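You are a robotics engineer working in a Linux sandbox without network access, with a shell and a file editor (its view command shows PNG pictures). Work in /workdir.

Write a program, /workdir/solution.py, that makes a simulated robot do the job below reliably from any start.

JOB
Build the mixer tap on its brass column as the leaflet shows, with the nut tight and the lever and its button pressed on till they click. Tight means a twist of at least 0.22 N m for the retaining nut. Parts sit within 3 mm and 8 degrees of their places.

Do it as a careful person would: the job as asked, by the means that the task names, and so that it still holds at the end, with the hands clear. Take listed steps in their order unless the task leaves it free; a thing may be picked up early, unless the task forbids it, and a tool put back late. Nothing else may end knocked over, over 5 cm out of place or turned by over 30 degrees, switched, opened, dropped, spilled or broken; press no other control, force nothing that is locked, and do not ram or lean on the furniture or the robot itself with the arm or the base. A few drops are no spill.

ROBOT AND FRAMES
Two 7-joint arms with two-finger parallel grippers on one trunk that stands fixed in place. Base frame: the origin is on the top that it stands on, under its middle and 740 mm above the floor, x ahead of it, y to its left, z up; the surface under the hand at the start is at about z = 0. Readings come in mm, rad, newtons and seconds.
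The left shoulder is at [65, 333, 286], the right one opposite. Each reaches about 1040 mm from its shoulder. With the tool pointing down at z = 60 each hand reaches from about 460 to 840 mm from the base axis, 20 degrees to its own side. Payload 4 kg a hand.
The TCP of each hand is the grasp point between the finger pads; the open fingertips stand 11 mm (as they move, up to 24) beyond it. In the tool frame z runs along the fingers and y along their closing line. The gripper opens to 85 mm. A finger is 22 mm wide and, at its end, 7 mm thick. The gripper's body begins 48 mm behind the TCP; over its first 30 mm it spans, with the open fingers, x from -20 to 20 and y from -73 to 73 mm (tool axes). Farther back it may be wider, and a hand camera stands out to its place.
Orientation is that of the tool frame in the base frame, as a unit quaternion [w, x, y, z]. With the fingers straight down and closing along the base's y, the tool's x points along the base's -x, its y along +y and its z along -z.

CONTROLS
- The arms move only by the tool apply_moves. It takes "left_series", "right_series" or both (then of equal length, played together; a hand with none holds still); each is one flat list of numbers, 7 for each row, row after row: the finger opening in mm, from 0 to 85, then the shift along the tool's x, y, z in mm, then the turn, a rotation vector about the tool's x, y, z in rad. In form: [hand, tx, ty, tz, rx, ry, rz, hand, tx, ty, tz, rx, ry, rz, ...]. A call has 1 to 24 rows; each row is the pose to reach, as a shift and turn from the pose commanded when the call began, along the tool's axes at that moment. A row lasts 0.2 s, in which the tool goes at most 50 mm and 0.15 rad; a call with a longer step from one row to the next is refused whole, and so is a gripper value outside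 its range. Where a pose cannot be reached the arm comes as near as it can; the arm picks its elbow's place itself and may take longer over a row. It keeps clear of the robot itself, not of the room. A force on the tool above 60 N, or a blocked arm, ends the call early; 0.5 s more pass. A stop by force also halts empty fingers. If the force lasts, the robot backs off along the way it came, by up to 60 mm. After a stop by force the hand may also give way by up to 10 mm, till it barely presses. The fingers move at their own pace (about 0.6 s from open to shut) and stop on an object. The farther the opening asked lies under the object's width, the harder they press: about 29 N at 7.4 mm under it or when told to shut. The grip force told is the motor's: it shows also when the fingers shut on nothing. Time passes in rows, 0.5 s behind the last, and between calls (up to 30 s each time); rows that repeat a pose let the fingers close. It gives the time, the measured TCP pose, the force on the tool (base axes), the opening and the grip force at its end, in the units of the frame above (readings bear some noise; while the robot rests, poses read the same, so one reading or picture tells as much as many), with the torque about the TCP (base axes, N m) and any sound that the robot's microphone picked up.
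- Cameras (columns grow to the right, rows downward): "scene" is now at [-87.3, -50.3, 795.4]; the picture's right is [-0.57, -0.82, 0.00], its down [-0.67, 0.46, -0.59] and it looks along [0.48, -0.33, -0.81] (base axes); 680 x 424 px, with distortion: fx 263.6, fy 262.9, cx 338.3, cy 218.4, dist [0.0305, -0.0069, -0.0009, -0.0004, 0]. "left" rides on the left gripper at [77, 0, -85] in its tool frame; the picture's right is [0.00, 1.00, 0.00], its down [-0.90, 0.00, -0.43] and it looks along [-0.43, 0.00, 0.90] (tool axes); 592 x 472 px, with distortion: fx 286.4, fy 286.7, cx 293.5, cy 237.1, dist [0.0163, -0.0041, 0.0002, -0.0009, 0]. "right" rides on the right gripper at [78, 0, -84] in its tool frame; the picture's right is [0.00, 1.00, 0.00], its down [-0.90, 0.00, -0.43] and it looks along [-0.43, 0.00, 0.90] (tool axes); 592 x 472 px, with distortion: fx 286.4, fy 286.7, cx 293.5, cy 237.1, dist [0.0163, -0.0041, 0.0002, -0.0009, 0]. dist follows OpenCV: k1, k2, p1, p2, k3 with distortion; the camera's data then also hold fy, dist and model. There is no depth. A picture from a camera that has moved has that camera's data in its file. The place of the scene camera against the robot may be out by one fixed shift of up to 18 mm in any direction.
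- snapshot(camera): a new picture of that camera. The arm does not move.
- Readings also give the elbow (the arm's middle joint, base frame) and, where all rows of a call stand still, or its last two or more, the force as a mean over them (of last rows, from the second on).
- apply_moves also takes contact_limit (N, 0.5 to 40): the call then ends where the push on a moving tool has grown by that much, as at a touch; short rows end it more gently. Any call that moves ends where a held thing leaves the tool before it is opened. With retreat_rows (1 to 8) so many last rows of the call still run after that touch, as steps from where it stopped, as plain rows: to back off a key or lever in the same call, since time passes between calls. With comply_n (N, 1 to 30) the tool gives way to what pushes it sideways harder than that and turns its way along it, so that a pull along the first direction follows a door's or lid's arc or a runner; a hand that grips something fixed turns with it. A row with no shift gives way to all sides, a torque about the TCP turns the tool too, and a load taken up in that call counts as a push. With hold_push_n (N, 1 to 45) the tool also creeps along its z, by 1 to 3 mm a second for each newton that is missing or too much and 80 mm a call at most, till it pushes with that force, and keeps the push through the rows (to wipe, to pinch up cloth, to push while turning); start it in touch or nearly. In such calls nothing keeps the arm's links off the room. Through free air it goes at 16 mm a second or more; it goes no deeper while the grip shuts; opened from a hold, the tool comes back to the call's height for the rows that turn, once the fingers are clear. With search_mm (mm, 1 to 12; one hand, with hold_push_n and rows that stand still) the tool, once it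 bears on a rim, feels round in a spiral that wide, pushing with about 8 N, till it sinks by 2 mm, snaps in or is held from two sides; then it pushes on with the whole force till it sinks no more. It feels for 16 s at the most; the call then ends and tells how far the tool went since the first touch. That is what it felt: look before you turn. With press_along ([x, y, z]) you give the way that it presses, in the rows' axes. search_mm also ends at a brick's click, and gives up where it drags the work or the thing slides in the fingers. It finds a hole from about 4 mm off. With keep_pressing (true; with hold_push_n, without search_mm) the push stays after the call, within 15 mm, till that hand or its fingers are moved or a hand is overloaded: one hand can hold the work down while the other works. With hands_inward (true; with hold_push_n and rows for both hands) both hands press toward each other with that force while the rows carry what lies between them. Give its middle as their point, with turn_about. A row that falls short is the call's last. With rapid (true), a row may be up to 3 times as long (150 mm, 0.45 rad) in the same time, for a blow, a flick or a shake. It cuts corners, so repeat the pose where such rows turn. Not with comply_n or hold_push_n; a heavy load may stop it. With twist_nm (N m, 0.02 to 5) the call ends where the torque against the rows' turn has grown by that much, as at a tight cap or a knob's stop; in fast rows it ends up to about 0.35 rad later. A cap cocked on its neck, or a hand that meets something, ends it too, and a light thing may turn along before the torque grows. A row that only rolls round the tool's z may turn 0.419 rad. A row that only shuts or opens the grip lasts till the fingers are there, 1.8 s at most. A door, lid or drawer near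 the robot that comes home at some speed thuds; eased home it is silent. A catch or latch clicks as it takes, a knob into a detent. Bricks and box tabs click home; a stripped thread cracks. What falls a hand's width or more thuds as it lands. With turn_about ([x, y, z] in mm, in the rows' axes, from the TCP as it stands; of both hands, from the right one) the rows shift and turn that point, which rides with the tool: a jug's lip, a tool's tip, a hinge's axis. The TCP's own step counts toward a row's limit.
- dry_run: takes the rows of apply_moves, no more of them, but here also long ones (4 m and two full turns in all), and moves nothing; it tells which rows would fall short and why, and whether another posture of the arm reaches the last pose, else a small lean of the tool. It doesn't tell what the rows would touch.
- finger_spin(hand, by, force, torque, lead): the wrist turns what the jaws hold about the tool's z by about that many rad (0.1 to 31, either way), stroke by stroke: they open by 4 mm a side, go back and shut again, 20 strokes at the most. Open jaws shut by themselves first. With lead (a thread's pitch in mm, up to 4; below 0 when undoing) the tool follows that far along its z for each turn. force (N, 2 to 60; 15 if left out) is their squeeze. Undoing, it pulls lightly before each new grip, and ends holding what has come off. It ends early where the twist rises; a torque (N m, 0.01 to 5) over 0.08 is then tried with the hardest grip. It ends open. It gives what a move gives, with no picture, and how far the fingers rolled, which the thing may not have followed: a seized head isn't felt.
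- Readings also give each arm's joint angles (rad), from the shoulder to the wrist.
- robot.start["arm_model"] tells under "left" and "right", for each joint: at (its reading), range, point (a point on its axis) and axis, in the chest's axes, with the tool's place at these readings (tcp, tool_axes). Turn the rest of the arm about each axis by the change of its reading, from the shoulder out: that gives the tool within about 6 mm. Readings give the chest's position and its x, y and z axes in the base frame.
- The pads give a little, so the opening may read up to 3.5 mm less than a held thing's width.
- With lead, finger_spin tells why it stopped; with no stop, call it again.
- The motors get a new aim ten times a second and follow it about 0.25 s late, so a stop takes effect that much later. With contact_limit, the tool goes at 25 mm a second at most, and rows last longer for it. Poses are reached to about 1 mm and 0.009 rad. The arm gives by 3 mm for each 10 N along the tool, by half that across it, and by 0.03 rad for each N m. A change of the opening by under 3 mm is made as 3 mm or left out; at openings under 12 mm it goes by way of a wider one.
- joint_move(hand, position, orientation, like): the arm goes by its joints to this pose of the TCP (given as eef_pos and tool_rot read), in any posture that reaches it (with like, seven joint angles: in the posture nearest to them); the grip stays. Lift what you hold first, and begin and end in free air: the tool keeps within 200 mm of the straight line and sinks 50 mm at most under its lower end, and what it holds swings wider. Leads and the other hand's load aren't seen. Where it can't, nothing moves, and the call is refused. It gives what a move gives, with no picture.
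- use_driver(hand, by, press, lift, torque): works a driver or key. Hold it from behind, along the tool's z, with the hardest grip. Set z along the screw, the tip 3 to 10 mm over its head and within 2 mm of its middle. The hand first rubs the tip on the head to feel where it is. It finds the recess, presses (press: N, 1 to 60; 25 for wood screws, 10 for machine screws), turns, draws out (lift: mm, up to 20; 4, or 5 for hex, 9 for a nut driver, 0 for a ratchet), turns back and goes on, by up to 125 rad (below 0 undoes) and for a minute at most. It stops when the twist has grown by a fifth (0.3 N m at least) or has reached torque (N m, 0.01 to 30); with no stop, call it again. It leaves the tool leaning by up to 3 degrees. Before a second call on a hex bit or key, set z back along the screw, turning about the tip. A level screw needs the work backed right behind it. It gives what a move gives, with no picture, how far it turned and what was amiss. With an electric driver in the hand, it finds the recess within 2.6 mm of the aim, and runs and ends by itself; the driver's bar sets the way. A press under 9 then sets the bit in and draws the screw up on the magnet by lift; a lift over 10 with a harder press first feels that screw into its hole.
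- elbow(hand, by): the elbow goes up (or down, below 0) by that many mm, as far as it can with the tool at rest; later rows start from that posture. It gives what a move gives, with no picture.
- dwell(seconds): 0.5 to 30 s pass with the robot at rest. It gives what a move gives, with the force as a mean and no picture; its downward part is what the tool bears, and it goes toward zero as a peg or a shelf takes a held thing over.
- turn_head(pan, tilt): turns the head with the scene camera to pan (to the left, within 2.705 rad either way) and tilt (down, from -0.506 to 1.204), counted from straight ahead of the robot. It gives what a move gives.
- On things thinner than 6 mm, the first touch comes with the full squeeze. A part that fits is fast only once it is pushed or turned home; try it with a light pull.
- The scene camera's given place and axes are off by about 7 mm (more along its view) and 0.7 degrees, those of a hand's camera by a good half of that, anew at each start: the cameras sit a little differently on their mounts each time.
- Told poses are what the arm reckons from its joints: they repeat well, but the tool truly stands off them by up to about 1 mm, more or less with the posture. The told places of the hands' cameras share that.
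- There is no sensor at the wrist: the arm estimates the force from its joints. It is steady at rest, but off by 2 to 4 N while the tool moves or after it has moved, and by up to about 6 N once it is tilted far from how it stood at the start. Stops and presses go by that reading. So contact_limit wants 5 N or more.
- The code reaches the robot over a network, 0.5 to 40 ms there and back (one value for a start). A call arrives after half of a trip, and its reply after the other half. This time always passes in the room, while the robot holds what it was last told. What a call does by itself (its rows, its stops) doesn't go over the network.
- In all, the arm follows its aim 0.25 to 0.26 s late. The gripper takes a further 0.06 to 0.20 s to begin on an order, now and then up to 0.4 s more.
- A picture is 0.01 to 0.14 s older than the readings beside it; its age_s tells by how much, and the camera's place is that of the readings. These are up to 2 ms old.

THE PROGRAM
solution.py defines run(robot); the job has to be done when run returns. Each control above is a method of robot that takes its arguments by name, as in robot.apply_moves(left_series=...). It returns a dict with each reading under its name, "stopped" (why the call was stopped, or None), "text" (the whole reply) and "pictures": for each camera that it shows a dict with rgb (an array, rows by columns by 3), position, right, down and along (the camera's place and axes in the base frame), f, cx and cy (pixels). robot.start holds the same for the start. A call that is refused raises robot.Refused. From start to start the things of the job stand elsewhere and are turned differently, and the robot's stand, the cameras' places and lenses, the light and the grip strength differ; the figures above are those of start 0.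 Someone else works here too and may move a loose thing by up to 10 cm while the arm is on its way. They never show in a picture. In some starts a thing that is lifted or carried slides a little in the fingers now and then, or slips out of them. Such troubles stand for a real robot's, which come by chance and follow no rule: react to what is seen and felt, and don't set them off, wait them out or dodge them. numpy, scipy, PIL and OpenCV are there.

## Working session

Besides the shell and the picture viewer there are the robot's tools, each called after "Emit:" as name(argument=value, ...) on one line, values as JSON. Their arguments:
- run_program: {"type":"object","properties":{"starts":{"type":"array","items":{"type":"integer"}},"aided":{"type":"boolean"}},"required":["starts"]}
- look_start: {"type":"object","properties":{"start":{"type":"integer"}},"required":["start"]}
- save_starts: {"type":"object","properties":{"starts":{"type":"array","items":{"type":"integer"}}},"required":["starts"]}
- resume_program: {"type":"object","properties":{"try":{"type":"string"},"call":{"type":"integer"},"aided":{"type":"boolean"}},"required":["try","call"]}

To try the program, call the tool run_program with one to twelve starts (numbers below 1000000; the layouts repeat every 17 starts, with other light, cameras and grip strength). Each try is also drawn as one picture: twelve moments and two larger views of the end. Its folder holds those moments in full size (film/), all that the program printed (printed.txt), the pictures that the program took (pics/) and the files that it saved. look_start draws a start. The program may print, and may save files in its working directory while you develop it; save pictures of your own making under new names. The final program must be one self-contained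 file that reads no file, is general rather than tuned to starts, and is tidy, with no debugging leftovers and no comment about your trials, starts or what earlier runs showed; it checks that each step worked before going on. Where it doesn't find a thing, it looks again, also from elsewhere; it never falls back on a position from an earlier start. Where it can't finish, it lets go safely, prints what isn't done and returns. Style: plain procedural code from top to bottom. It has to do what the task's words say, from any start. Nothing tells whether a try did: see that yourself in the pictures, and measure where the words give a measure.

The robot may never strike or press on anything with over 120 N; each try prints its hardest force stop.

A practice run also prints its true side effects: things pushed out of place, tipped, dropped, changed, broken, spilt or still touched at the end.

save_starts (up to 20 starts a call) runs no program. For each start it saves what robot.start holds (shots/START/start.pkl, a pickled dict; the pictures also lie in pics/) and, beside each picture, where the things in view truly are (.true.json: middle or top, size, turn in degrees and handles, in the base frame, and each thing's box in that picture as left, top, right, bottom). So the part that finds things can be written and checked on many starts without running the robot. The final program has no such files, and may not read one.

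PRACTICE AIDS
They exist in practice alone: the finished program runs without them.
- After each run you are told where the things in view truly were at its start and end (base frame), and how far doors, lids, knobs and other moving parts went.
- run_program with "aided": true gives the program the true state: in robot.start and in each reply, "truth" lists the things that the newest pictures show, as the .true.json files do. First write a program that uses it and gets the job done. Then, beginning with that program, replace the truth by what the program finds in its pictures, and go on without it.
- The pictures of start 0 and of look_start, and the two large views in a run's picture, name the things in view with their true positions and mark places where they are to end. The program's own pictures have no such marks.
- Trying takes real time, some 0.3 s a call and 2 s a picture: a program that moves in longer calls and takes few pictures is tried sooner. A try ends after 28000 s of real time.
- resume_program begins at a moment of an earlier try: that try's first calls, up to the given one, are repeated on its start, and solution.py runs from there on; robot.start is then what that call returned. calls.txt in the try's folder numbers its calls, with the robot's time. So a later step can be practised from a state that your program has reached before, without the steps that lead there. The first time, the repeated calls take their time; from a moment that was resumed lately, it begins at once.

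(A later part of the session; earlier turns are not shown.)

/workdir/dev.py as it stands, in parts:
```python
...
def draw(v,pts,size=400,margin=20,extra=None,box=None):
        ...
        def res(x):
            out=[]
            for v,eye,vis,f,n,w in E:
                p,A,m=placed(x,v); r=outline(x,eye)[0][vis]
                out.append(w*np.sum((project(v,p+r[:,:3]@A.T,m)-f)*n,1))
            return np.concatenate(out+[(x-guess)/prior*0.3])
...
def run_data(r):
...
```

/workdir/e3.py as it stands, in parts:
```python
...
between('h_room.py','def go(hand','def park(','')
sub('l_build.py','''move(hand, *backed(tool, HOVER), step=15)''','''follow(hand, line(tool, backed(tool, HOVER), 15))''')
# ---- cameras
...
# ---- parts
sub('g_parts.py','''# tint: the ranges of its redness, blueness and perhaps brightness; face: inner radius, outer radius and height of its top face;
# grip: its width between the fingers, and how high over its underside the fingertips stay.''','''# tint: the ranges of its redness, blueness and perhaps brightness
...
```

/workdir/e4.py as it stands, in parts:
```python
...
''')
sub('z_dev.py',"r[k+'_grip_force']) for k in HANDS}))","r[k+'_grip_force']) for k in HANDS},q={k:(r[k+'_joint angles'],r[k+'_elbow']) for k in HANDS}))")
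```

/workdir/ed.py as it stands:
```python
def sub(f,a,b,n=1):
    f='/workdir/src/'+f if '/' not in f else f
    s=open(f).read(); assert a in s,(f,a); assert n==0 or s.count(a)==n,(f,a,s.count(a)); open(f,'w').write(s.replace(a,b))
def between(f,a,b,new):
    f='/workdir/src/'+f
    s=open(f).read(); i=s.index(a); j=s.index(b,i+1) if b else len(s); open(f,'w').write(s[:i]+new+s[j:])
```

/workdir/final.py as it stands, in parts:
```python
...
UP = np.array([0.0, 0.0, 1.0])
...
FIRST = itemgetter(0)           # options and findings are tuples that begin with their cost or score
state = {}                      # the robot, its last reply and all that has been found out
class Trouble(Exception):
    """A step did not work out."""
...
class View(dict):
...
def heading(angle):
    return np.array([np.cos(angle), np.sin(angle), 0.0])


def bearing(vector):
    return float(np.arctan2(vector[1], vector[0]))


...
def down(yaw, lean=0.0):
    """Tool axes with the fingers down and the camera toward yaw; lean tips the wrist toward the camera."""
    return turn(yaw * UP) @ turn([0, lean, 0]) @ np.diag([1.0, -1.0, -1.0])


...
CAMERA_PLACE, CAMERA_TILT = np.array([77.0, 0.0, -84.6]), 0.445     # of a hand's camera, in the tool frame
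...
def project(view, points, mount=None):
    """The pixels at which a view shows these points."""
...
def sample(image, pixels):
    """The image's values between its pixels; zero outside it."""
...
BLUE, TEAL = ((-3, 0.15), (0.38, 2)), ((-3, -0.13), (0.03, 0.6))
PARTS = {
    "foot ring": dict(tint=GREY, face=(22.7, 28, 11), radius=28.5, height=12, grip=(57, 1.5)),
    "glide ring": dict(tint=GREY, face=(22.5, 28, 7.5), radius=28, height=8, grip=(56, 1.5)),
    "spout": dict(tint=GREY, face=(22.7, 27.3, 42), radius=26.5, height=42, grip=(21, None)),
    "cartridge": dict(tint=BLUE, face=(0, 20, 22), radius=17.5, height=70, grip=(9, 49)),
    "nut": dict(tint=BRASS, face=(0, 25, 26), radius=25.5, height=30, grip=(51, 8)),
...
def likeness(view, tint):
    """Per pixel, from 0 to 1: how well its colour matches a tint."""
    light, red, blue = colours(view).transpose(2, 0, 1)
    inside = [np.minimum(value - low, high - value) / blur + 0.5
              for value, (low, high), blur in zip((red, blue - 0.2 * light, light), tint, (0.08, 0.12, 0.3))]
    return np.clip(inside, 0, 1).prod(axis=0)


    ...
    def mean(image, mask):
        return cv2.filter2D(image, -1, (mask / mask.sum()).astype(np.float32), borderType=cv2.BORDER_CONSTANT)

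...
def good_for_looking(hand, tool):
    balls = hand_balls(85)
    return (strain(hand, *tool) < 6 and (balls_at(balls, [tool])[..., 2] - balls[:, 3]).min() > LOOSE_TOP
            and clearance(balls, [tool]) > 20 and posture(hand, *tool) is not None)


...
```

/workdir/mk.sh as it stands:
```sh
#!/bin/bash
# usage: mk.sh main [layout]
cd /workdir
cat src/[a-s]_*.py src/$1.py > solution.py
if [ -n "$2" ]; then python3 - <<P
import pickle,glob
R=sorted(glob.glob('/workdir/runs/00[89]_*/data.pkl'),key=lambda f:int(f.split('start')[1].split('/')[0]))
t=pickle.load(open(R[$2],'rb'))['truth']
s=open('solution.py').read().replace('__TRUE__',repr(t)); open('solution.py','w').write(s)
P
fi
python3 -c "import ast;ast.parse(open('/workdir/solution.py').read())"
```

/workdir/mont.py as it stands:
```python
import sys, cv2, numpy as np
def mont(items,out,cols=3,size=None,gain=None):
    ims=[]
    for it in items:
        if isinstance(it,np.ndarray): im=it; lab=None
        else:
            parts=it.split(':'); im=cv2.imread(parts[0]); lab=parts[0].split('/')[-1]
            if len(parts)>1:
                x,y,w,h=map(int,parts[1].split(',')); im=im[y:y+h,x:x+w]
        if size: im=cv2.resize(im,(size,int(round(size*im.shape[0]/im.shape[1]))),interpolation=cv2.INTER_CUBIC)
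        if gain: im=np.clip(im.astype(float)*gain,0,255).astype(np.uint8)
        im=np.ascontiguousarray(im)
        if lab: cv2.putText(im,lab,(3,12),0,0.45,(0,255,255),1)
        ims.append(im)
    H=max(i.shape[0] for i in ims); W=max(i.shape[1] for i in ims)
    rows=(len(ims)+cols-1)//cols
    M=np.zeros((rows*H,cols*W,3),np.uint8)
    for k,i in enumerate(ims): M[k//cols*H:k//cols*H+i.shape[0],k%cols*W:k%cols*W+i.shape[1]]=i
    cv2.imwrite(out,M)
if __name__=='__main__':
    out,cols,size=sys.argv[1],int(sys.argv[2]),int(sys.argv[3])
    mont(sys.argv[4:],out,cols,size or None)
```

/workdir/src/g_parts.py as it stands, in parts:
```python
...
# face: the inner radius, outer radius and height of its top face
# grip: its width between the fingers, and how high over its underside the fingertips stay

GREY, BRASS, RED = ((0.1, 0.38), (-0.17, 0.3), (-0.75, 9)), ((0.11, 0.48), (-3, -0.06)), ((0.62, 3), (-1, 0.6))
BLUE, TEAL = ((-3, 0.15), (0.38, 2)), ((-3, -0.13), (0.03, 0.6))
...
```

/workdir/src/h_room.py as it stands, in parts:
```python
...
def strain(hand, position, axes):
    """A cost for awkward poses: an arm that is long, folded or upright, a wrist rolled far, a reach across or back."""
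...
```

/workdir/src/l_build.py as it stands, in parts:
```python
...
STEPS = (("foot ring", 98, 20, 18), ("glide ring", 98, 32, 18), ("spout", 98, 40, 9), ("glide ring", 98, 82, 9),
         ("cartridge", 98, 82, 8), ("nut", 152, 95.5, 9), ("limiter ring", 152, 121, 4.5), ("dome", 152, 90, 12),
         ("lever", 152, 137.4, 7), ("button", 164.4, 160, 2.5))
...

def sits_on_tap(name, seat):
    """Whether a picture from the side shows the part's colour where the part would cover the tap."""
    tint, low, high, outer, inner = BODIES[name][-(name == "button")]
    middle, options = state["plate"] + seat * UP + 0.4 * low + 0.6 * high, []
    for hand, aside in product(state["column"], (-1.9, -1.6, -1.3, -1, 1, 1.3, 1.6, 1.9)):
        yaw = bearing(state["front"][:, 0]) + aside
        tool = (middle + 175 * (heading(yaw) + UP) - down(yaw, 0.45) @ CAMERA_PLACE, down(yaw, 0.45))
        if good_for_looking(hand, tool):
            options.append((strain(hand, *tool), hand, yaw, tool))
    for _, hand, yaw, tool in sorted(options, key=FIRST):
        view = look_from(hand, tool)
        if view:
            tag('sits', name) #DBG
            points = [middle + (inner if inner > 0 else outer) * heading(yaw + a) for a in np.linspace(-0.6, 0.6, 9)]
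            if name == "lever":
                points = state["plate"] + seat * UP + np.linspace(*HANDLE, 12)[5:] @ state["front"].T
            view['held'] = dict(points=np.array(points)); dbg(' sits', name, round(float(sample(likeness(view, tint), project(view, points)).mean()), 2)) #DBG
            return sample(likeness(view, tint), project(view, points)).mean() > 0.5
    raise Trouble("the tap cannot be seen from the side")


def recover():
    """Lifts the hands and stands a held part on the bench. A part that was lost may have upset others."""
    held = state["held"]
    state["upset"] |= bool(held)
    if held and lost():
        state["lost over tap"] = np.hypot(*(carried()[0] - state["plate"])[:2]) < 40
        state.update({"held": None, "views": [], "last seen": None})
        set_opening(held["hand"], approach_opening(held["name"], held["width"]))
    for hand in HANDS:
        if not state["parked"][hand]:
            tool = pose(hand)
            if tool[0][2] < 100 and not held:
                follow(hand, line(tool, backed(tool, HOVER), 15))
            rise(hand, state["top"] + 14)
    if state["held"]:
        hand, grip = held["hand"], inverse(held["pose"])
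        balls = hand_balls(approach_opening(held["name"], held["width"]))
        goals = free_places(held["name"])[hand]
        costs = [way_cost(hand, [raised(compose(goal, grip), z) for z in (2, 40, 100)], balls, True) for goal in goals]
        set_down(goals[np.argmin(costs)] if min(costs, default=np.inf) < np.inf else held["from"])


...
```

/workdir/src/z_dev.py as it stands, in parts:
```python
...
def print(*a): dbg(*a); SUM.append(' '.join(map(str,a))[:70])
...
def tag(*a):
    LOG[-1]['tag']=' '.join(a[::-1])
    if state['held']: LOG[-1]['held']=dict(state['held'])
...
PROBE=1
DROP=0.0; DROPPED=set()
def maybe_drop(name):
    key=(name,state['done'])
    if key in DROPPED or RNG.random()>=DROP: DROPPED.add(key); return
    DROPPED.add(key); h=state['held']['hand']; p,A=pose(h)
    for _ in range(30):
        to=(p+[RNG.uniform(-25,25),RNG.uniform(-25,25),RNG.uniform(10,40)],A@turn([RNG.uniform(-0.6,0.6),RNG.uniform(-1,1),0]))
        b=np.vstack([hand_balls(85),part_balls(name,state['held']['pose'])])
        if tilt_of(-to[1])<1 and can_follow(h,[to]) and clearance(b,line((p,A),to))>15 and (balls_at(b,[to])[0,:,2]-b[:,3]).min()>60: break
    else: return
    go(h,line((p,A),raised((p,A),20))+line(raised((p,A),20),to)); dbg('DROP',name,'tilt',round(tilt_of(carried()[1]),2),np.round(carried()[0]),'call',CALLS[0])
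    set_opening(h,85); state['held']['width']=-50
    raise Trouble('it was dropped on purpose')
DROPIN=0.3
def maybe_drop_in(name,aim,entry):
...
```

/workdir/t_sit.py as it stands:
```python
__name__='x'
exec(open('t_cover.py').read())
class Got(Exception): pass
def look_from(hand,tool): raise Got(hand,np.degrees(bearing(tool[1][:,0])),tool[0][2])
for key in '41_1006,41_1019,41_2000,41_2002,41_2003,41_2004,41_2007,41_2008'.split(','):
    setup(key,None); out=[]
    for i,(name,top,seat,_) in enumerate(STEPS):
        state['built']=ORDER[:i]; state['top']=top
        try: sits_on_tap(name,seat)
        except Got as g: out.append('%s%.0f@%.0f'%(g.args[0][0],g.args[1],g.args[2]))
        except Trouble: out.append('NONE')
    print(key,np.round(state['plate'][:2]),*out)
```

Emit:
run_program(starts=[3400,3401,3402,3403,3404,3405,3406,3409], aided=true)

```text
start 3400: the program ran to its end; ended at 1391 s after 778 calls; force stops 0; side effects: none; picture: runs/047_start3400/film.png
truly, at the start (base frame, mm): foot ring middle [283.0, -115.0, 6.0], turned 139.0 degrees; glide ring middle [156.0, -399.0, 4.0], turned -130.0 degrees; swivel spout middle [353.0, -198.0, 25.0], turned 74.0 degrees; glide ring middle [253.0, -441.0, 4.0], turned -71.0 degrees; mixer cartridge middle [532.0, -773.0, 35.0], turned 7.0 degrees; limiter ring middle [493.0, -99.0, 5.0], turned 160.0 degrees; cover dome middle [291.0, -747.0, 22.0], turned -31.0 degrees; retaining nut middle [324.0, -610.0, 15.0], turned 25.0 degrees; tap lever middle [282.0, -306.0, 17.0], turned -179.0 degrees; cover button middle [385.0, -538.0, 8.0], turned 96.0 degrees; spout rest middle [382.0, -153.0, 23.0], turned 4.0 degrees; filter cartridge middle [285.0, 185.0, 48.0],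 turned 25.0 degrees; filter cartridge middle [355.0, 255.0, 48.0], turned 50.0 degrees
truly, at the end (base frame, mm): foot ring middle [385.0, -385.0, 26.0], turned 1.0 degrees; glide ring middle [386.0, -385.0, 36.0], turned -36.0 degrees; swivel spout middle [311.0, -385.0, 78.0], turned -90.0 degrees; glide ring middle [385.0, -384.0, 87.0], turned -41.0 degrees; mixer cartridge middle [383.0, -385.0, 117.0], turned -92.0 degrees; limiter ring middle [385.0, -385.0, 126.0], turned 116.0 degrees; cover dome middle [384.0, -385.0, 112.0], turned 11.0 degrees; retaining nut middle [385.0, -385.0, 106.0], turned 47.0 degrees; tap lever middle [222.0, -657.0, 17.0], turned -30.0 degrees; cover button middle [385.0, -538.0, 8.0], turned 96.0 degrees; filter cartridge middle [355.0, 255.0, 48.0], turned 50.0 degrees; filter cartridge middle [255.0, 275.0, 48.0], turned 0.0 degrees; filter cartridge middle [285.0, 185.0, 48.0], turned 25.0 degrees; leaflet middle [619.0, -385.0, 133.0], turned -90.0 degrees; spout rest middle [381.0, -174.0, 23.0], turned 1.0 degrees; filter base middle [395.0, 515.0, 85.0], turned -90.0 degrees
Trying again, since it was dropped on purpose. | Trying again, since it was dropped on purpose. | Giving up, since the dome was not found. | Not done: dome, lever, button.

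start 3401: the program ran to its end; ended at 1166 s after 642 calls; force stops 0; side effects: none; picture: runs/047_start3401/film.png
truly, at the start (base frame, mm): foot ring middle [173.0, 206.0, 6.0], turned -77.0 degrees; glide ring middle [183.0, 355.0, 4.0], turned 84.0 degrees; swivel spout middle [163.0, 144.0, 28.0], turned 63.0 degrees; glide ring middle [373.0, -121.0, 4.0], turned -27.0 degrees; mixer cartridge middle [255.0, -192.0, 35.0], turned 142.0 degrees; limiter ring middle [-25.0, 363.0, 5.0], turned -24.0 degrees; cover dome middle [137.0, 20.0, 22.0], turned -13.0 degrees; retaining nut middle [258.0, 2.0, 15.0], turned 153.0 degrees; tap lever middle [215.0, -97.0, 17.0], turned -110.0 degrees; cover button middle [393.0, 4.0, 8.0], turned 38.0 degrees; leaflet middle [562.0, 103.0, 133.0], turned -92.0 degrees; spout rest middle [345.0, 387.0, 23.0], turned 0.0 degrees
truly, at the end (base frame, mm): foot ring middle [335.0, 115.0, 26.0], turned -119.0 degrees; glide ring middle [335.0, 115.0, 87.0], turned 65.0 degrees; swivel spout middle [261.0, 114.0, 78.0], turned -89.0 degrees; glide ring middle [335.0, 115.0, 36.0], turned 43.0 degrees; mixer cartridge middle [334.0, 114.0, 117.0], turned -89.0 degrees; limiter ring middle [336.0, 114.0, 126.0], turned 157.0 degrees; cover dome middle [335.0, 115.0, 112.0], turned 90.0 degrees; tap lever middle [215.0, -97.0, 17.0], turned -110.0 degrees; cover button middle [393.0, 4.0, 8.0], turned 38.0 degrees; spout rest middle [345.0, 387.0, 23.0], turned 0.0 degrees; leaflet middle [562.0, 103.0, 133.0], turned -92.0 degrees
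Trying again, since the left arm was stopped on its way: stopped in ro | Trying again, since it was dropped on purpose. | Giving up, since the dome was not found. | Not done: dome, lever, button.

start 3402: the program ran to its end; ended at 1336 s after 759 calls; force stops 0; side effects: none; picture: runs/047_start3402/film.png
truly, at the start (base frame, mm): foot ring middle [175.0, -144.0, 6.0], turned 112.0 degrees; glide ring middle [150.0, 23.0, 4.0], turned -18.0 degrees; swivel spout middle [308.0, 196.0, 28.0], turned 128.0 degrees; mixer cartridge middle [263.0, -313.0, 35.0], turned -83.0 degrees; limiter ring middle [472.0, 109.0, 5.0], turned 159.0 degrees; cover dome middle [429.0, -305.0, 22.0], turned -177.0 degrees; retaining nut middle [342.0, -320.0, 15.0], turned 29.0 degrees; tap lever middle [451.0, -425.0, 17.0], turned -47.0 degrees; cover button middle [248.0, -480.0, 8.0], turned -28.0 degrees; leaflet middle [624.0, -113.0, 133.0], turned -90.0 degrees; spout rest middle [315.0, 172.0, 23.0], turned 3.0 degrees
truly, at the end (base frame, mm): foot ring middle [385.0, -135.0, 26.0], turned 88.0 degrees; glide ring middle [386.0, -135.0, 36.0], turned -42.0 degrees; swivel spout middle [311.0, -136.0, 78.0], turned -89.0 degrees; glide ring middle [385.0, -135.0, 87.0], turned -25.0 degrees; cover dome middle [384.0, -134.0, 112.0], turned -159.0 degrees; tap lever middle [348.0, -135.0, 153.0], turned -91.0 degrees; cover button middle [385.0, -135.0, 166.0], turned -77.0 degrees; filter cartridge middle [285.0, 435.0, 48.0], turned 25.0 degrees; filter cartridge middle [355.0, 505.0, 48.0], turned 50.0 degrees; spout rest middle [307.0, 179.0, 23.0], turned 3.0 degrees; filter cartridge middle [255.0, 525.0, 48.0], turned 0.0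 degrees; leaflet middle [624.0, -113.0, 133.0], turned -90.0 degrees; filter housing middle [395.0, 697.0, 93.0], turned -90.0 degrees; stained cartridge middle [395.0, 697.0, 82.0], turned -10.0 degrees
Trying again, since the right arm was stopped on its way: stopped in r | Trying again, since the fingers did not close on the button as they sh | Trying again, since it was dropped on purpose. | The tap is built.

start 3403: the program ran to its end; ended at 657 s after 434 calls; force stops 0; side effects: none; picture: runs/047_start3403/film.png
truly, at the start (base frame, mm): foot ring middle [265.0, -87.0, 6.0], turned 16.0 degrees; glide ring middle [157.0, -336.0, 4.0], turned -108.0 degrees; swivel spout middle [426.0, -245.0, 32.0], turned -160.0 degrees; glide ring middle [225.0, -769.0, 4.0], turned -4.0 degrees; mixer cartridge middle [320.0, -630.0, 35.0], turned -37.0 degrees; limiter ring middle [262.0, -179.0, 5.0], turned 146.0 degrees; cover dome middle [213.0, -473.0, 22.0], turned -154.0 degrees; retaining nut middle [110.0, -738.0, 15.0], turned -173.0 degrees; tap lever middle [426.0, -729.0, 17.0], turned 42.0 degrees; cover button middle [173.0, -548.0, 8.0], turned -16.0 degrees; filter cartridge middle [355.0, 155.0, 48.0], turned 50.0 degrees; filter cartridge middle [285.0, 85.0, 48.0], turned 25.0 degrees; spout rest middle [410.0, -219.0, 23.0], turned -15.0 degrees; filter cartridge middle [255.0, 175.0, 48.0], turned 0.0 degrees
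truly, at the end (base frame, mm): foot ring middle [385.0, -485.0, 26.0], turned -93.0 degrees; glide ring middle [157.0, -336.0, 4.0], turned -108.0 degrees; swivel spout middle [426.0, -245.0, 32.0], turned -160.0 degrees; glide ring middle [225.0, -769.0, 4.0], turned -4.0 degrees; mixer cartridge middle [320.0, -630.0, 35.0], turned -37.0 degrees; limiter ring middle [262.0, -179.0, 5.0], turned 146.0 degrees; cover dome middle [213.0, -473.0, 22.0], turned -154.0 degrees; retaining nut middle [110.0, -738.0, 15.0], turned -173.0 degrees; tap lever middle [426.0, -729.0, 17.0], turned 42.0 degrees; cover button middle [173.0, -548.0, 8.0], turned -16.0 degrees; filter housing middle [395.0, 347.0, 93.0], turned -90.0 degrees; filter housing middle [395.0, 442.0, 93.0], turned -90.0 degrees; stained cartridge middle [395.0, 347.0, 82.0], turned -10.0 degrees; stained cartridge middle [395.0, 442.0, 82.0], turned -10.0 degrees; filter base middle [395.0, 415.0, 85.0], turned -90.0 degrees; filter cartridge middle [355.0, 155.0, 48.0], turned 50.0 degrees
Trying again, since that ring is not the foot ring. | Trying again, since it was dropped on purpose. | Giving up, since the foot ring was not found. | Not done: foot ring, glide ring, spout, glide ring, cartridge, nut, li

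start 3404: the program ran to its end; ended at 1604 s after 831 calls; force stops 0; side effects: none; picture: runs/047_start3404/film.png
truly, at the start (base frame, mm): foot ring middle [225.0, -218.0, 6.0], turned 0.0 degrees; glide ring middle [203.0, 57.0, 4.0], turned 95.0 degrees; swivel spout middle [331.0, 266.0, 36.0], turned -109.0 degrees; glide ring middle [506.0, -309.0, 4.0], turned -163.0 degrees; mixer cartridge middle [205.0, -80.0, 35.0], turned 62.0 degrees; limiter ring middle [163.0, 129.0, 5.0], turned -20.0 degrees; cover dome middle [312.0, -168.0, 22.0], turned 91.0 degrees; retaining nut middle [269.0, -332.0, 15.0], turned 142.0 degrees; tap lever middle [447.0, -195.0, 17.0], turned 2.0 degrees; cover button middle [373.0, -264.0, 8.0], turned -27.0 degrees; leaflet middle [611.0, -11.0, 133.0], turned -87.0 degrees; spout rest middle [400.0, 225.0, 23.0], turned -4.0 degrees
truly, at the end (base frame, mm): foot ring middle [385.0, -34.0, 26.0], turned -46.0 degrees; glide ring middle [386.0, -35.0, 36.0], turned 123.0 degrees; swivel spout middle [311.0, -35.0, 78.0], turned -90.0 degrees; glide ring middle [385.0, -35.0, 87.0], turned -118.0 degrees; limiter ring middle [384.0, -35.0, 126.0], turned -42.0 degrees; cover dome middle [384.0, -35.0, 112.0], turned 113.0 degrees; tap lever middle [348.0, -34.0, 153.0], turned -90.0 degrees; cover button middle [384.0, -35.0, 166.0], turned -6.0 degrees; spout rest middle [399.0, 225.0, 23.0], turned -4.0 degrees; filter cartridge middle [285.0, 535.0, 48.0], turned 25.0 degrees; filter cartridge middle [355.0, 605.0, 48.0], turned 50.0 degrees; filter cartridge middle [255.0, 625.0, 48.0], turned 0.0 degrees
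Trying again, since the left arm was stopped on its way: stopped in ro | Trying again, since the right arm was stopped on its way: stopped in r | Trying again, since it was dropped on purpose. | The tap is built.

start 3405: the program ran to its end; ended at 1027 s after 589 calls; force stops 0; side effects: none; picture: runs/047_start3405/film.png
truly, at the start (base frame, mm): foot ring middle [218.0, -336.0, 6.0], turned 83.0 degrees; glide ring middle [371.0, -286.0, 4.0], turned -101.0 degrees; swivel spout middle [410.0, 0.0, 28.0], turned 65.0 degrees; glide ring middle [278.0, -631.0, 4.0], turned -133.0 degrees; mixer cartridge middle [371.0, -653.0, 35.0], turned 37.0 degrees; limiter ring middle [142.0, -203.0, 5.0], turned -24.0 degrees; cover dome middle [268.0, -444.0, 22.0], turned -18.0 degrees; retaining nut middle [327.0, -795.0, 15.0], turned -130.0 degrees; tap lever middle [262.0, -543.0, 17.0], turned -100.0 degrees; spout rest middle [425.0, -119.0, 23.0], turned -6.0 degrees; filter cartridge middle [355.0, 205.0, 48.0], turned 50.0 degrees; filter cartridge middle [285.0, 135.0, 48.0], turned 25.0 degrees; leaflet middle [604.0, -389.0, 133.0], turned -92.0 degrees
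truly, at the end (base frame, mm): foot ring middle [385.0, -435.0, 26.0], turned 68.0 degrees; glide ring middle [371.0, -286.0, 4.0], turned -101.0 degrees; swivel spout middle [310.0, -435.0, 111.0], turned -90.0 degrees; glide ring middle [385.0, -435.0, 36.0], turned -22.0 degrees; mixer cartridge middle [371.0, -653.0, 35.0], turned 37.0 degrees; limiter ring middle [142.0, -203.0, 5.0], turned -24.0 degrees; cover dome middle [240.0, -44.0, 22.0], turned 102.0 degrees; retaining nut middle [327.0, -795.0, 15.0], turned -130.0 degrees; tap lever middle [262.0, -543.0, 17.0], turned -100.0 degrees; cover button middle [421.0, -548.0, 8.0], turned -85.0 degrees; filter housing middle [395.0, 397.0, 93.0], turned -90.0 degrees; stained cartridge middle [395.0, 397.0, 82.0], turned -10.0 degrees; filter housing middle [395.0, 492.0, 93.0], turned -90.0 degrees; stained cartridge middle [395.0, 492.0, 82.0], turned -10.0 degrees; filter cartridge middle [355.0, 205.0, 48.0], turned 50.0 degrees; leaflet middle [604.0, -389.0, 133.0], turned -92.0 degrees
Trying again, since that ring is not the foot ring. | Trying again, since it was dropped on purpose. | Giving up, since the spout was not found. | Not done: spout, glide ring, cartridge, nut, limiter ring, dome, lever

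start 3406: the program ran to its end; ended at 909 s after 516 calls; force stops 0; side effects: none; picture: runs/047_start3406/film.png
truly, at the start (base frame, mm): foot ring middle [298.0, 232.0, 6.0], turned -6.0 degrees; glide ring middle [23.0, 167.0, 4.0], turned 68.0 degrees; swivel spout middle [218.0, 446.0, 29.0], turned 125.0 degrees; glide ring middle [439.0, -122.0, 4.0], turned 8.0 degrees; mixer cartridge middle [261.0, 150.0, 35.0], turned 81.0 degrees; cover dome middle [108.0, -34.0, 22.0], turned -108.0 degrees; retaining nut middle [341.0, -205.0, 15.0], turned 106.0 degrees; tap lever middle [168.0, -236.0, 17.0], turned -100.0 degrees; cover button middle [313.0, -60.0, 8.0], turned -159.0 degrees; spout rest middle [395.0, 337.0, 23.0], turned 0.0 degrees; filter cartridge middle [285.0, 635.0, 48.0], turned 25.0 degrees; leaflet middle [578.0, 173.0, 133.0], turned -87.0 degrees; filter cartridge middle [355.0, 705.0, 48.0], turned 50.0 degrees; filter cartridge middle [255.0, 725.0, 48.0], turned 0.0 degrees
truly, at the end (base frame, mm): foot ring middle [385.0, 65.0, 26.0], turned -31.0 degrees; glide ring middle [384.0, 64.0, 87.0], turned 112.0 degrees; swivel spout middle [311.0, 65.0, 78.0], turned -90.0 degrees; glide ring middle [385.0, 64.0, 36.0], turned -37.0 degrees; mixer cartridge middle [384.0, 65.0, 117.0], turned -91.0 degrees; limiter ring middle [134.0, 412.0, 5.0], turned -94.0 degrees; cover dome middle [108.0, -34.0, 22.0], turned -108.0 degrees; retaining nut middle [341.0, -205.0, 15.0], turned 106.0 degrees; tap lever middle [168.0, -236.0, 17.0], turned -100.0 degrees; cover button middle [313.0, -60.0, 8.0], turned -159.0 degrees; spout rest middle [395.0, 337.0, 23.0], turned 0.0 degrees; leaflet middle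 [578.0, 173.0, 133.0], turned -87.0 degrees; filter cartridge middle [285.0, 635.0, 48.0], turned 25.0 degrees
Trying again, since it was dropped on purpose. | Trying again, since it was dropped on purpose. | Giving up, since the cartridge was not found. | Not done: cartridge, nut, limiter ring, dome, lever, button.

start 3409: the program ran to its end; ended at 516 s after 334 calls; force stops 0; side effects: none; picture: runs/047_start3409/film.png
truly, at the start (base frame, mm): foot ring middle [211.0, -261.0, 6.0], turned -144.0 degrees; glide ring middle [222.0, -537.0, 4.0], turned 21.0 degrees; swivel spout middle [447.0, -168.0, 28.0], turned -149.0 degrees; glide ring middle [375.0, -824.0, 4.0], turned -58.0 degrees; mixer cartridge middle [134.0, -834.0, 35.0], turned -145.0 degrees; limiter ring middle [466.0, -405.0, 5.0], turned 113.0 degrees; cover dome middle [378.0, -938.0, 22.0], turned 25.0 degrees; retaining nut middle [180.0, -740.0, 15.0], turned -9.0 degrees; tap lever middle [426.0, -744.0, 17.0], turned -94.0 degrees; cover button middle [479.0, -636.0, 8.0], turned -105.0 degrees; filter cartridge middle [285.0, 35.0, 48.0], turned 25.0 degrees; filter cartridge middle [355.0, 105.0, 48.0], turned 50.0 degrees; spout rest middle [385.0, -239.0, 23.0], turned 4.0 degrees; filter cartridge middle [255.0, 125.0, 48.0], turned 0.0 degrees
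truly, at the end (base frame, mm): foot ring middle [385.0, -535.0, 26.0], turned 145.0 degrees; glide ring middle [385.0, -536.0, 36.0], turned 44.0 degrees; swivel spout middle [311.0, -535.0, 78.0], turned -90.0 degrees; glide ring middle [385.0, -535.0, 87.0], turned 9.0 degrees; mixer cartridge middle [383.0, -535.0, 117.0], turned -90.0 degrees; limiter ring middle [466.0, -405.0, 5.0], turned 113.0 degrees; retaining nut middle [180.0, -740.0, 15.0], turned -9.0 degrees; tap lever middle [426.0, -744.0, 17.0], turned -94.0 degrees; cover button middle [479.0, -636.0, 8.0], turned -105.0 degrees; filter housing middle [395.0, 297.0, 93.0], turned -90.0 degrees; stained cartridge middle [395.0, 297.0, 82.0], turned -10.0 degrees; filter base middle [395.0, 365.0, 85.0], turned -90.0 degrees; spout rest middle [385.0, -239.0, 23.0], turned 4.0 degrees; filter cartridge middle [355.0, 105.0, 48.0], turned 50.0 degrees; filter cartridge middle [255.0, 125.0, 48.0], turned 0.0 degrees; leaflet middle [612.0, -521.0, 133.0], turned -87.0 degrees
Trying again, since that ring is not the foot ring. | Trying again, since it was dropped on purpose. | Giving up, since the cartridge was not found. | Not done: cartridge, nut, limiter ring, dome, lever, button.
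```

```bash
cd /workdir; for f in runs/047*/log.txt; do echo $f; grep -h "^ sits\|^DROPIN" $f | sed 's/ sits //; s/ ring//; s/ call.*//' | tr '\n' ';'; echo; done; cat > t_sits.py <<'E'
from dev import *
def dbg(*a): pass
rows=[]
for r in sys.argv[1:]:
    d=run_data('047_start'+r); L=[v for v in d['log'] if v['tag'].endswith('sits')]
    for v in L:
        P=v['held']['points']; c=P.mean(0); im=draw(v,P,150,box=(project(v,c),42)); cv2.putText(im,v['tag'][:5],(2,12),0,0.45,(0,255,255),1); rows.append(im)
mont(rows,'v/a.png',11)
E
OMP_NUM_THREADS=1 python t_sits.py 3402 3400
```

```text
runs/047_start3400/log.txt
foot 0.0;foot 0.0;glide 0.0;DROPIN glide over top -19.5;glide 1.0;glide 1.0;spout 0.0;spout 0.0;glide 0.0;glide 1.0;cartridge 0.0;cartridge 0.41;nut 0.0;DROPIN nut over top -15.3;nut 1.0;nut 1.0;limiter 0.0;limiter 1.0;dome 0.0;DROPIN dome over top -15.1;dome 0.12;
runs/047_start3401/log.txt
foot 0.0;foot 0.03;glide 0.0;glide 1.0;spout 0.0;spout 0.0;glide 0.0;glide 1.0;cartridge 0.0;cartridge 0.82;nut 0.0;nut 1.0;limiter 0.0;limiter 1.0;dome 0.0;DROPIN dome over top -21.0;dome 0.25;
runs/047_start3402/log.txt
foot 0.0;foot 0.01;glide 0.0;glide 1.0;spout 0.0;spout 0.0;glide 0.0;glide 1.0;cartridge 0.0;cartridge 0.72;nut 0.0;nut 1.0;limiter 0.0;limiter 1.0;dome 0.0;DROPIN dome over top 2.3;dome 0.74;dome 0.77;lever 0.0;lever 1.0;button 0.0;DROPIN button over top 6.1;button 1.0;button 1.0;
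runs/047_start3403/log.txt
foot 0.0;DROPIN foot over top 3.8;foot 0.01;
runs/047_start3404/log.txt
foot 0.0;foot 0.0;glide 0.0;glide 0.99;spout 0.0;DROPIN spout over top -16.4;spout 0.0;spout 0.0;spout 0.0;glide 0.0;glide 1.0;cartridge 0.0;cartridge 0.39;nut 0.04;nut 1.0;limiter 0.0;limiter 1.0;dome 0.0;dome 0.45;lever 0.0;lever 1.0;button 0.0;DROPIN button over top -1.1;button 1.0;button 1.0;
runs/047_start3405/log.txt
foot 0.0;foot 0.0;glide 0.0;glide 1.0;spout 0.0;DROPIN spout over top -16.0;spout 0.0;
runs/047_start3406/log.txt
foot 0.0;foot 0.03;glide 0.0;glide 1.0;spout 0.0;spout 0.0;glide 0.0;DROPIN glide over top -10.7;glide 1.0;glide 1.0;cartridge 0.0;DROPIN cartridge over top 6.6;cartridge 0.14;
runs/047_start3409/log.txt
foot 0.0;foot 0.0;glide 0.0;glide 0.98;spout 0.0;spout 0.0;glide 0.0;glide 1.0;cartridge 0.0;DROPIN cartridge over top -7.7;cartridge 0.34;
```

View /workdir/v/a.png

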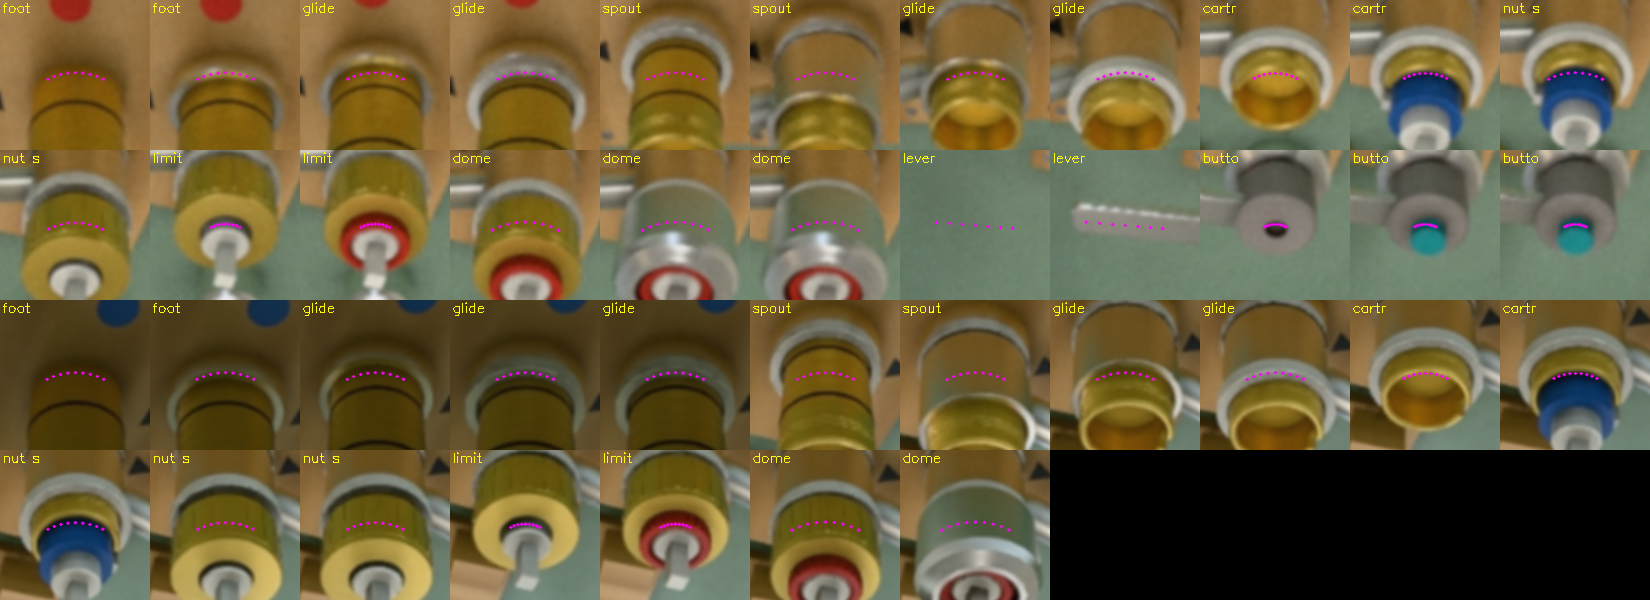

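```bash
cd /workdir && sed -n '/DROPIN spout/,/== glide/p' runs/047_start3404/log.txt | cut -c1-170 | head -50; cat > t_sits.py <<'E'
from dev import *
def dbg(*a): pass
SP={"foot ring":(25.3,11.5,1.5),"glide ring":(22.5,5,0.3),"spout":(25,42,1.5),"cartridge":(17.5,30,0.3),"nut":(22,16,0.3),"limiter ring":(12,5.5,.3),"dome":(23,41,1.1),"lever":(17,28,1.5),"button":(9,10,0.3)}
import collections; res=collections.defaultdict(list); rows=[]
for f in sorted(glob.glob('runs/047*/data.pkl')):
    d=run_data(f.split('/')[1]); L=[v for v in d['log'] if v['tag'].endswith('sits')]; step=-1; last=None
    for v in L:
        name=v['tag'][:-5]; first=name!=last; step+=first; last=name; seat=STEPS[step][2]; assert STEPS[step][0]==name
        r,z,a=SP[name]; yaw=bearing(v['tool'][1][:,0])
        P=np.array([state['plate']+(seat+z)*UP+r*heading(yaw+s*a+b) for s in(-1,1) for b in np.linspace(-0.25,0.25,5)])
        sc=sample(likeness(v,PARTS[name]['tint']),project(v,P)).mean(); res[step,name,'neg' if first else 'pos'].append(round(float(sc),2))
        if name in('foot ring','spout','dome') and not first: im=draw(v,P,150,box=(project(v,P.mean(0)),42)); rows.append(im)
for k in sorted(res): print(k,res[k])
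mont(rows,'v/a.png',11)
E
OMP_NUM_THREADS=1 python t_sits.py
```

```text
DROPIN spout over top -16.4 call 198
Trying again, since it was dropped on purpose.
 sits spout 0.0
 known [(0.29, array([207., -27.])), (0.15, array([-49., 489.])), (0.13, array([ 312., -181.])), (0.13, array([ 331., -170.])), (0.13, array([503., -28.])), (0.12, array(
 study spout [280. -27.  41.] 51
  T near [311.0, -31.0, 78.0] 2 -93.0
 standing spout [213. -42.  25.] 0.06
 standing spout [ 317. -170.   -2.] 0.21
 standing spout [322. -41.  26.] 0.04
 standing spout [246.  -2.  27.] 0.06
 standing spout [192. -85.  27.] 0.04
 standing lever [215. -27.  -0.] 0.08
 standing lever [306. -29.   0.] 0.09
 poses [(0.54, 0.2), (0.22, 1.4), (0.21, 3.1)]
 turn cost 61.8 4368 16
 turn left from 0.17 to 0.45 leans 0.8 0.3 [248. 159.  11.]
 turn hover 0.19 [-3.4 -1.  -2.6]
 shut 22.4
  T hold [  1.6  -4.8 -14.2] tilt 9 0 yaw 2
  STOP 268 apply_moves stopped in row 6 (left hand): the held thing left the tool; the commanded pose is now the measured one
Trying again, since the left arm was stopped on its way: stopped in row 6 (left hand): the held thing left the tool; the commanded pose is now the measured one.
untwist left [ 1.1  0.8  2.   1.8 -0.7  1.7  1. ]
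 known [(0.29, array([211., -15.])), (0.15, array([ 313., -181.])), (0.13, array([-49., 489.])), (0.13, array([ 331., -171.])), (0.13, array([221.,   0.])), (0.13, array(
 study spout [284. -15.  41.] 65
  T near [312.0, -24.0, 78.0] 2 -98.0
 standing spout [224. -23.  26.] 0.08
 standing spout [ 316. -170.   -2.] 0.18
 standing spout [346. -12.  27.] 0.05
 standing spout [ 307. -184.   26.] 0.08
 standing spout [ 300. -186.   29.] 0.08
 standing spout [208. -50.  24.] 0.07
 standing lever [218. -13.  -0.] 0.09
 standing lever [317. -19.   0.] 0.1
 standing lever [281. -20.  -0.] 0.09
 poses [(0.49, 0.2), (0.23, 1.4), (0.31, 2.9)]
 turn cost 62.5 4136 16
 turn left from 0.21 to 0.01 leans 0.49 0.29 [313. 199.   0.]
 turn hover 0.53 [-7.3  0.4  0.5]
 shut 21.2
  T hold [ -2.8  -0.5 -27.9] tilt 12 2 yaw -0
  STOP 334 apply_moves stopped in row 6 (left hand): the held thing left the tool; the commanded pose is now the measured one
Trying again, since the left arm was stopped on its way: stopped in row 6 (left hand): the held thing left the tool; the commanded pose is now the measured one.
 sits spout 0.0
untwist left [ 1.2  0.6  1.9  1.8 -0.6  1.6  0.8]
 known [(0.29, array([211., -35.])), (0.16, array([ 313., -181.])), (0.14, array([ 330., -170.])), (0.13, array([-48., 468.])), (0.12, array([230., -50.])), (0.12, array(
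 study spout [284. -35.  41.] 80
  T near [311.0, -35.0, 78.0] 2 -90.0
 standing spout [222. -48.  25.] 0.07
 standing spout [ 318. -168.   12.] 0.11
 standing spout [330. -48.  29.] 0.05
(0, 'foot ring', 'neg') [0.0, 0.67, 0.0, 0.05, 0.33, 0.72, 0.1, 0.0]
(0, 'foot ring', 'pos') [1.0, 1.0, 1.0, 1.0, 1.0, 1.0, 0.96, 1.0]
(1, 'glide ring', 'neg') [0.0, 0.0, 0.0, 0.0, 0.0, 0.0, 0.0]
(1, 'glide ring', 'pos') [0.99, 0.98, 1.0, 1.0, 0.99, 1.0, 1.0, 1.0]
(2, 'spout', 'neg') [0.1, 0.27, 0.0, 0.35, 0.73, 0.13, 0.0]
(2, 'spout', 'pos') [1.0, 1.0, 1.0, 1.0, 1.0, 1.0, 0.5, 0.99, 1.0]
(3, 'glide ring', 'neg') [0.0, 0.0, 0.0, 0.0, 0.0, 0.0]
(3, 'glide ring', 'pos') [1.0, 1.0, 1.0, 1.0, 1.0, 1.0, 1.0]
(4, 'cartridge', 'neg') [0.0, 0.0, 0.0, 0.0, 0.0, 0.0]
(4, 'cartridge', 'pos') [1.0, 1.0, 1.0, 1.0, 1.0, 1.0]
(5, 'nut', 'neg') [0.0, 0.0, 0.0, 0.01]
(5, 'nut', 'pos') [1.0, 1.0, 1.0, 1.0, 1.0]
(6, 'limiter ring', 'neg') [0.0, 0.0, 0.0, 0.0]
(6, 'limiter ring', 'pos') [1.0, 1.0, 1.0, 1.0]
(7, 'dome', 'neg') [0.0, 0.0, 0.0, 0.0]
(7, 'dome', 'pos') [1.0, 1.0, 1.0, 1.0, 1.0]
(8, 'lever', 'neg') [0.0, 0.06]
(8, 'lever', 'pos') [1.0, 1.0]
(9, 'button', 'neg') [0.0, 0.0]
(9, 'button', 'pos') [1.0, 1.0, 1.0, 1.0]
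```

```bash
cd /workdir && python - <<'E'
from ed import *
SP={"foot ring":(25.3,11.5,1.5),"glide ring":(22.5,5,0.3),"spout":(25,42,1.5),"cartridge":(17.5,30,0.3),"nut":(22,16,0.3),"limiter ring":(12,5.5,.3),"dome":(23,41,1.1),"lever":(17,28,1.5),"button":(9,10,0.3)}
s=open('src/g_parts.py').read().split('\n')
for i,l in enumerate(s):
    for n,v in SP.items():
        if l.startswith('    "%s": dict(tint'%n): s[i]=l[:-2]+', telltale=%s),'%(v,)
open('src/g_parts.py','w').write('\n'.join(s))
sub('g_parts.py','the fingertips stay\n','the fingertips stay\n# telltale: the radius, height and angle off the line of sight at which it shows its tint when it is on the tap\n')
between('l_build.py','def sits_on_tap','def recover','''def sits_on_tap(name, seat):
    """Whether a picture from the side shows the part's colour where the part would cover the tap."""
    radius, height, angle = PARTS[name]["telltale"]
    middle, options = state["plate"] + (seat + height) * UP, []
    for hand, aside in product(state["column"], (-1.9, -1.6, -1.3, -1, 1, 1.3, 1.6, 1.9)):
        yaw = bearing(state["front"][:, 0]) + aside
        tool = (middle + 170 * (heading(yaw) + UP) - down(yaw, 0.45) @ CAMERA_PLACE, down(yaw, 0.45))
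        if good_for_looking(hand, tool):
            options.append((strain(hand, *tool), hand, yaw, tool))
    for _, hand, yaw, tool in sorted(options, key=FIRST):
        view = look_from(hand, tool)
        if view:
            tag('sits', name) #DBG
            yaws = yaw + np.add.outer([-angle, angle], np.linspace(-0.25, 0.25, 5)).ravel()
            pixels = project(view, [middle + radius * heading(each) for each in yaws])
            dbg(' sits', name, round(float(sample(likeness(view, PARTS[name]["tint"]), pixels).mean()), 2)) #DBG
            return sample(likeness(view, PARTS[name]["tint"]), pixels).mean() > 0.82
    raise Trouble("the tap cannot be seen from the side")


''')
sub('z_dev.py','PROBE=1','PROBE=0')
sub('z_dev.py','DROPIN=0.3','DROPIN=0.35')
sub('z_dev.py','DROP=0.0;','DROP=0.08;')
E
OMP_NUM_THREADS=1 python t_sit.py; python mkfinal.py; for f in runs/047*/log.txt; do grep -h "T built" $f | cut -c1-110 | tail -0; done; grep -n "STOP" runs/047*/log.txt | grep -v "held thing\|sank\|snap" | cut -c1-200 | head
```

```text
41_1006 [ 385. -485.] r-71@159 r-71@164 r-71@209 r-71@214 r-88@239 r-88@239 r-88@254 r-88@258 r-88@293 r-106@297
41_1019 [385. -35.] r-71@159 r-71@164 r-71@209 r-71@214 r-71@239 r-71@239 r-71@254 r-71@258 r-71@293 r-71@297
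41_2000 [385.  65.] l-106@159 l-106@164 l-123@209 l-123@214 l-123@239 l-123@239 l-123@254 l-123@258 l-123@293 l-123@297
41_2002 [ 385. -434.] r-71@159 r-71@164 r-71@209 r-71@214 r-71@239 r-71@239 r-71@254 r-71@258 r-88@293 r-88@297
41_2003 [ 385. -536.] r-88@159 r-88@164 r-88@209 r-88@214 r-105@239 r-105@239 r-105@254 r-105@258 r-105@293 r-105@297
41_2004 [ 385. -385.] r-71@159 r-71@164 r-71@209 r-71@214 r-71@239 r-71@239 r-71@254 r-71@258 r-71@293 r-71@297
41_2007 [335. 116.] l-71@159 l-71@164 l-88@209 l-88@214 l-88@239 l-88@239 l-88@254 l-88@258 l-105@293 l-105@297
41_2008 [ 385. -134.] r88@159 r88@164 r88@209 r88@214 r106@239 r106@239 r106@254 r106@258 r106@293 r106@297
unused ['run'] twice []
unused local in_reach {None}
2127 lines; long: [588]
```

```bash
cd /workdir && sed -n 588p final.py; python - <<'E'
from ed import *
import re
s=open('src/g_parts.py').read()
print(s[s.index('PARTS = {'):s.index('KEYED')])
E
```

```text
    "foot ring": dict(tint=GREY, face=(22.7, 28, 11), radius=28.5, height=12, grip=(57, 1.5), telltale=(25.3, 11.5, 1.5)),
PARTS = {
    "foot ring": dict(tint=GREY, face=(22.7, 28, 11), radius=28.5, height=12, grip=(57, 1.5), telltale=(25.3, 11.5, 1.5)),
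    "glide ring": dict(tint=GREY, face=(22.5, 28, 7.5), radius=28, height=8, grip=(56, 1.5), telltale=(22.5, 5, 0.3)),
    "spout": dict(tint=GREY, face=(22.7, 27.3, 42), radius=26.5, height=42, grip=(21, None), telltale=(25, 42, 1.5)),
    "cartridge": dict(tint=BLUE, face=(0, 20, 22), radius=17.5, height=70, grip=(9, 49), telltale=(17.5, 30, 0.3)),
    "nut": dict(tint=BRASS, face=(0, 25, 26), radius=25.5, height=30, grip=(51, 8), telltale=(22, 16, 0.3)),
    "limiter ring": dict(tint=RED, face=(12, 16.5, 8), radius=16.5, height=9, grip=(33, 1.5), telltale=(12, 5.5, 0.3)),
    "dome": dict(tint=GREY, face=(18.4, 26, 42), radius=29, height=43, grip=(58, 12), telltale=(23, 41, 1.1)),
    "lever": dict(tint=GREY, face=(0, 20, 28), radius=21, height=28, grip=(42, 6), telltale=(17, 28, 1.5)),
    "button": dict(tint=TEAL, face=(0, 9, 13), radius=9, height=15, grip=(18, 5), telltale=(9, 10, 0.3)),
}
```

```bash
cd /workdir && python - <<'E'
from ed import *
sub('g_parts.py','telltale=(25.3, 11.5, 1.5)','telltale=(25, 12, 1.5)')
sub('z_dev.py',"RNG.random()>=DROP:","RNG.random()>=DROP*{'button':7,'lever':3}.get(name,1):")
E
python mkfinal.py; ./mk.sh z_dev; grep -n "^DROP\|^PROBE" solution.py
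```

```text
unused ['run'] twice []
unused local in_reach {None}
2127 lines; long: []
2237:PROBE=0
2238:DROP=0.08; DROPPED=set()
2251:DROPIN=0.35
```

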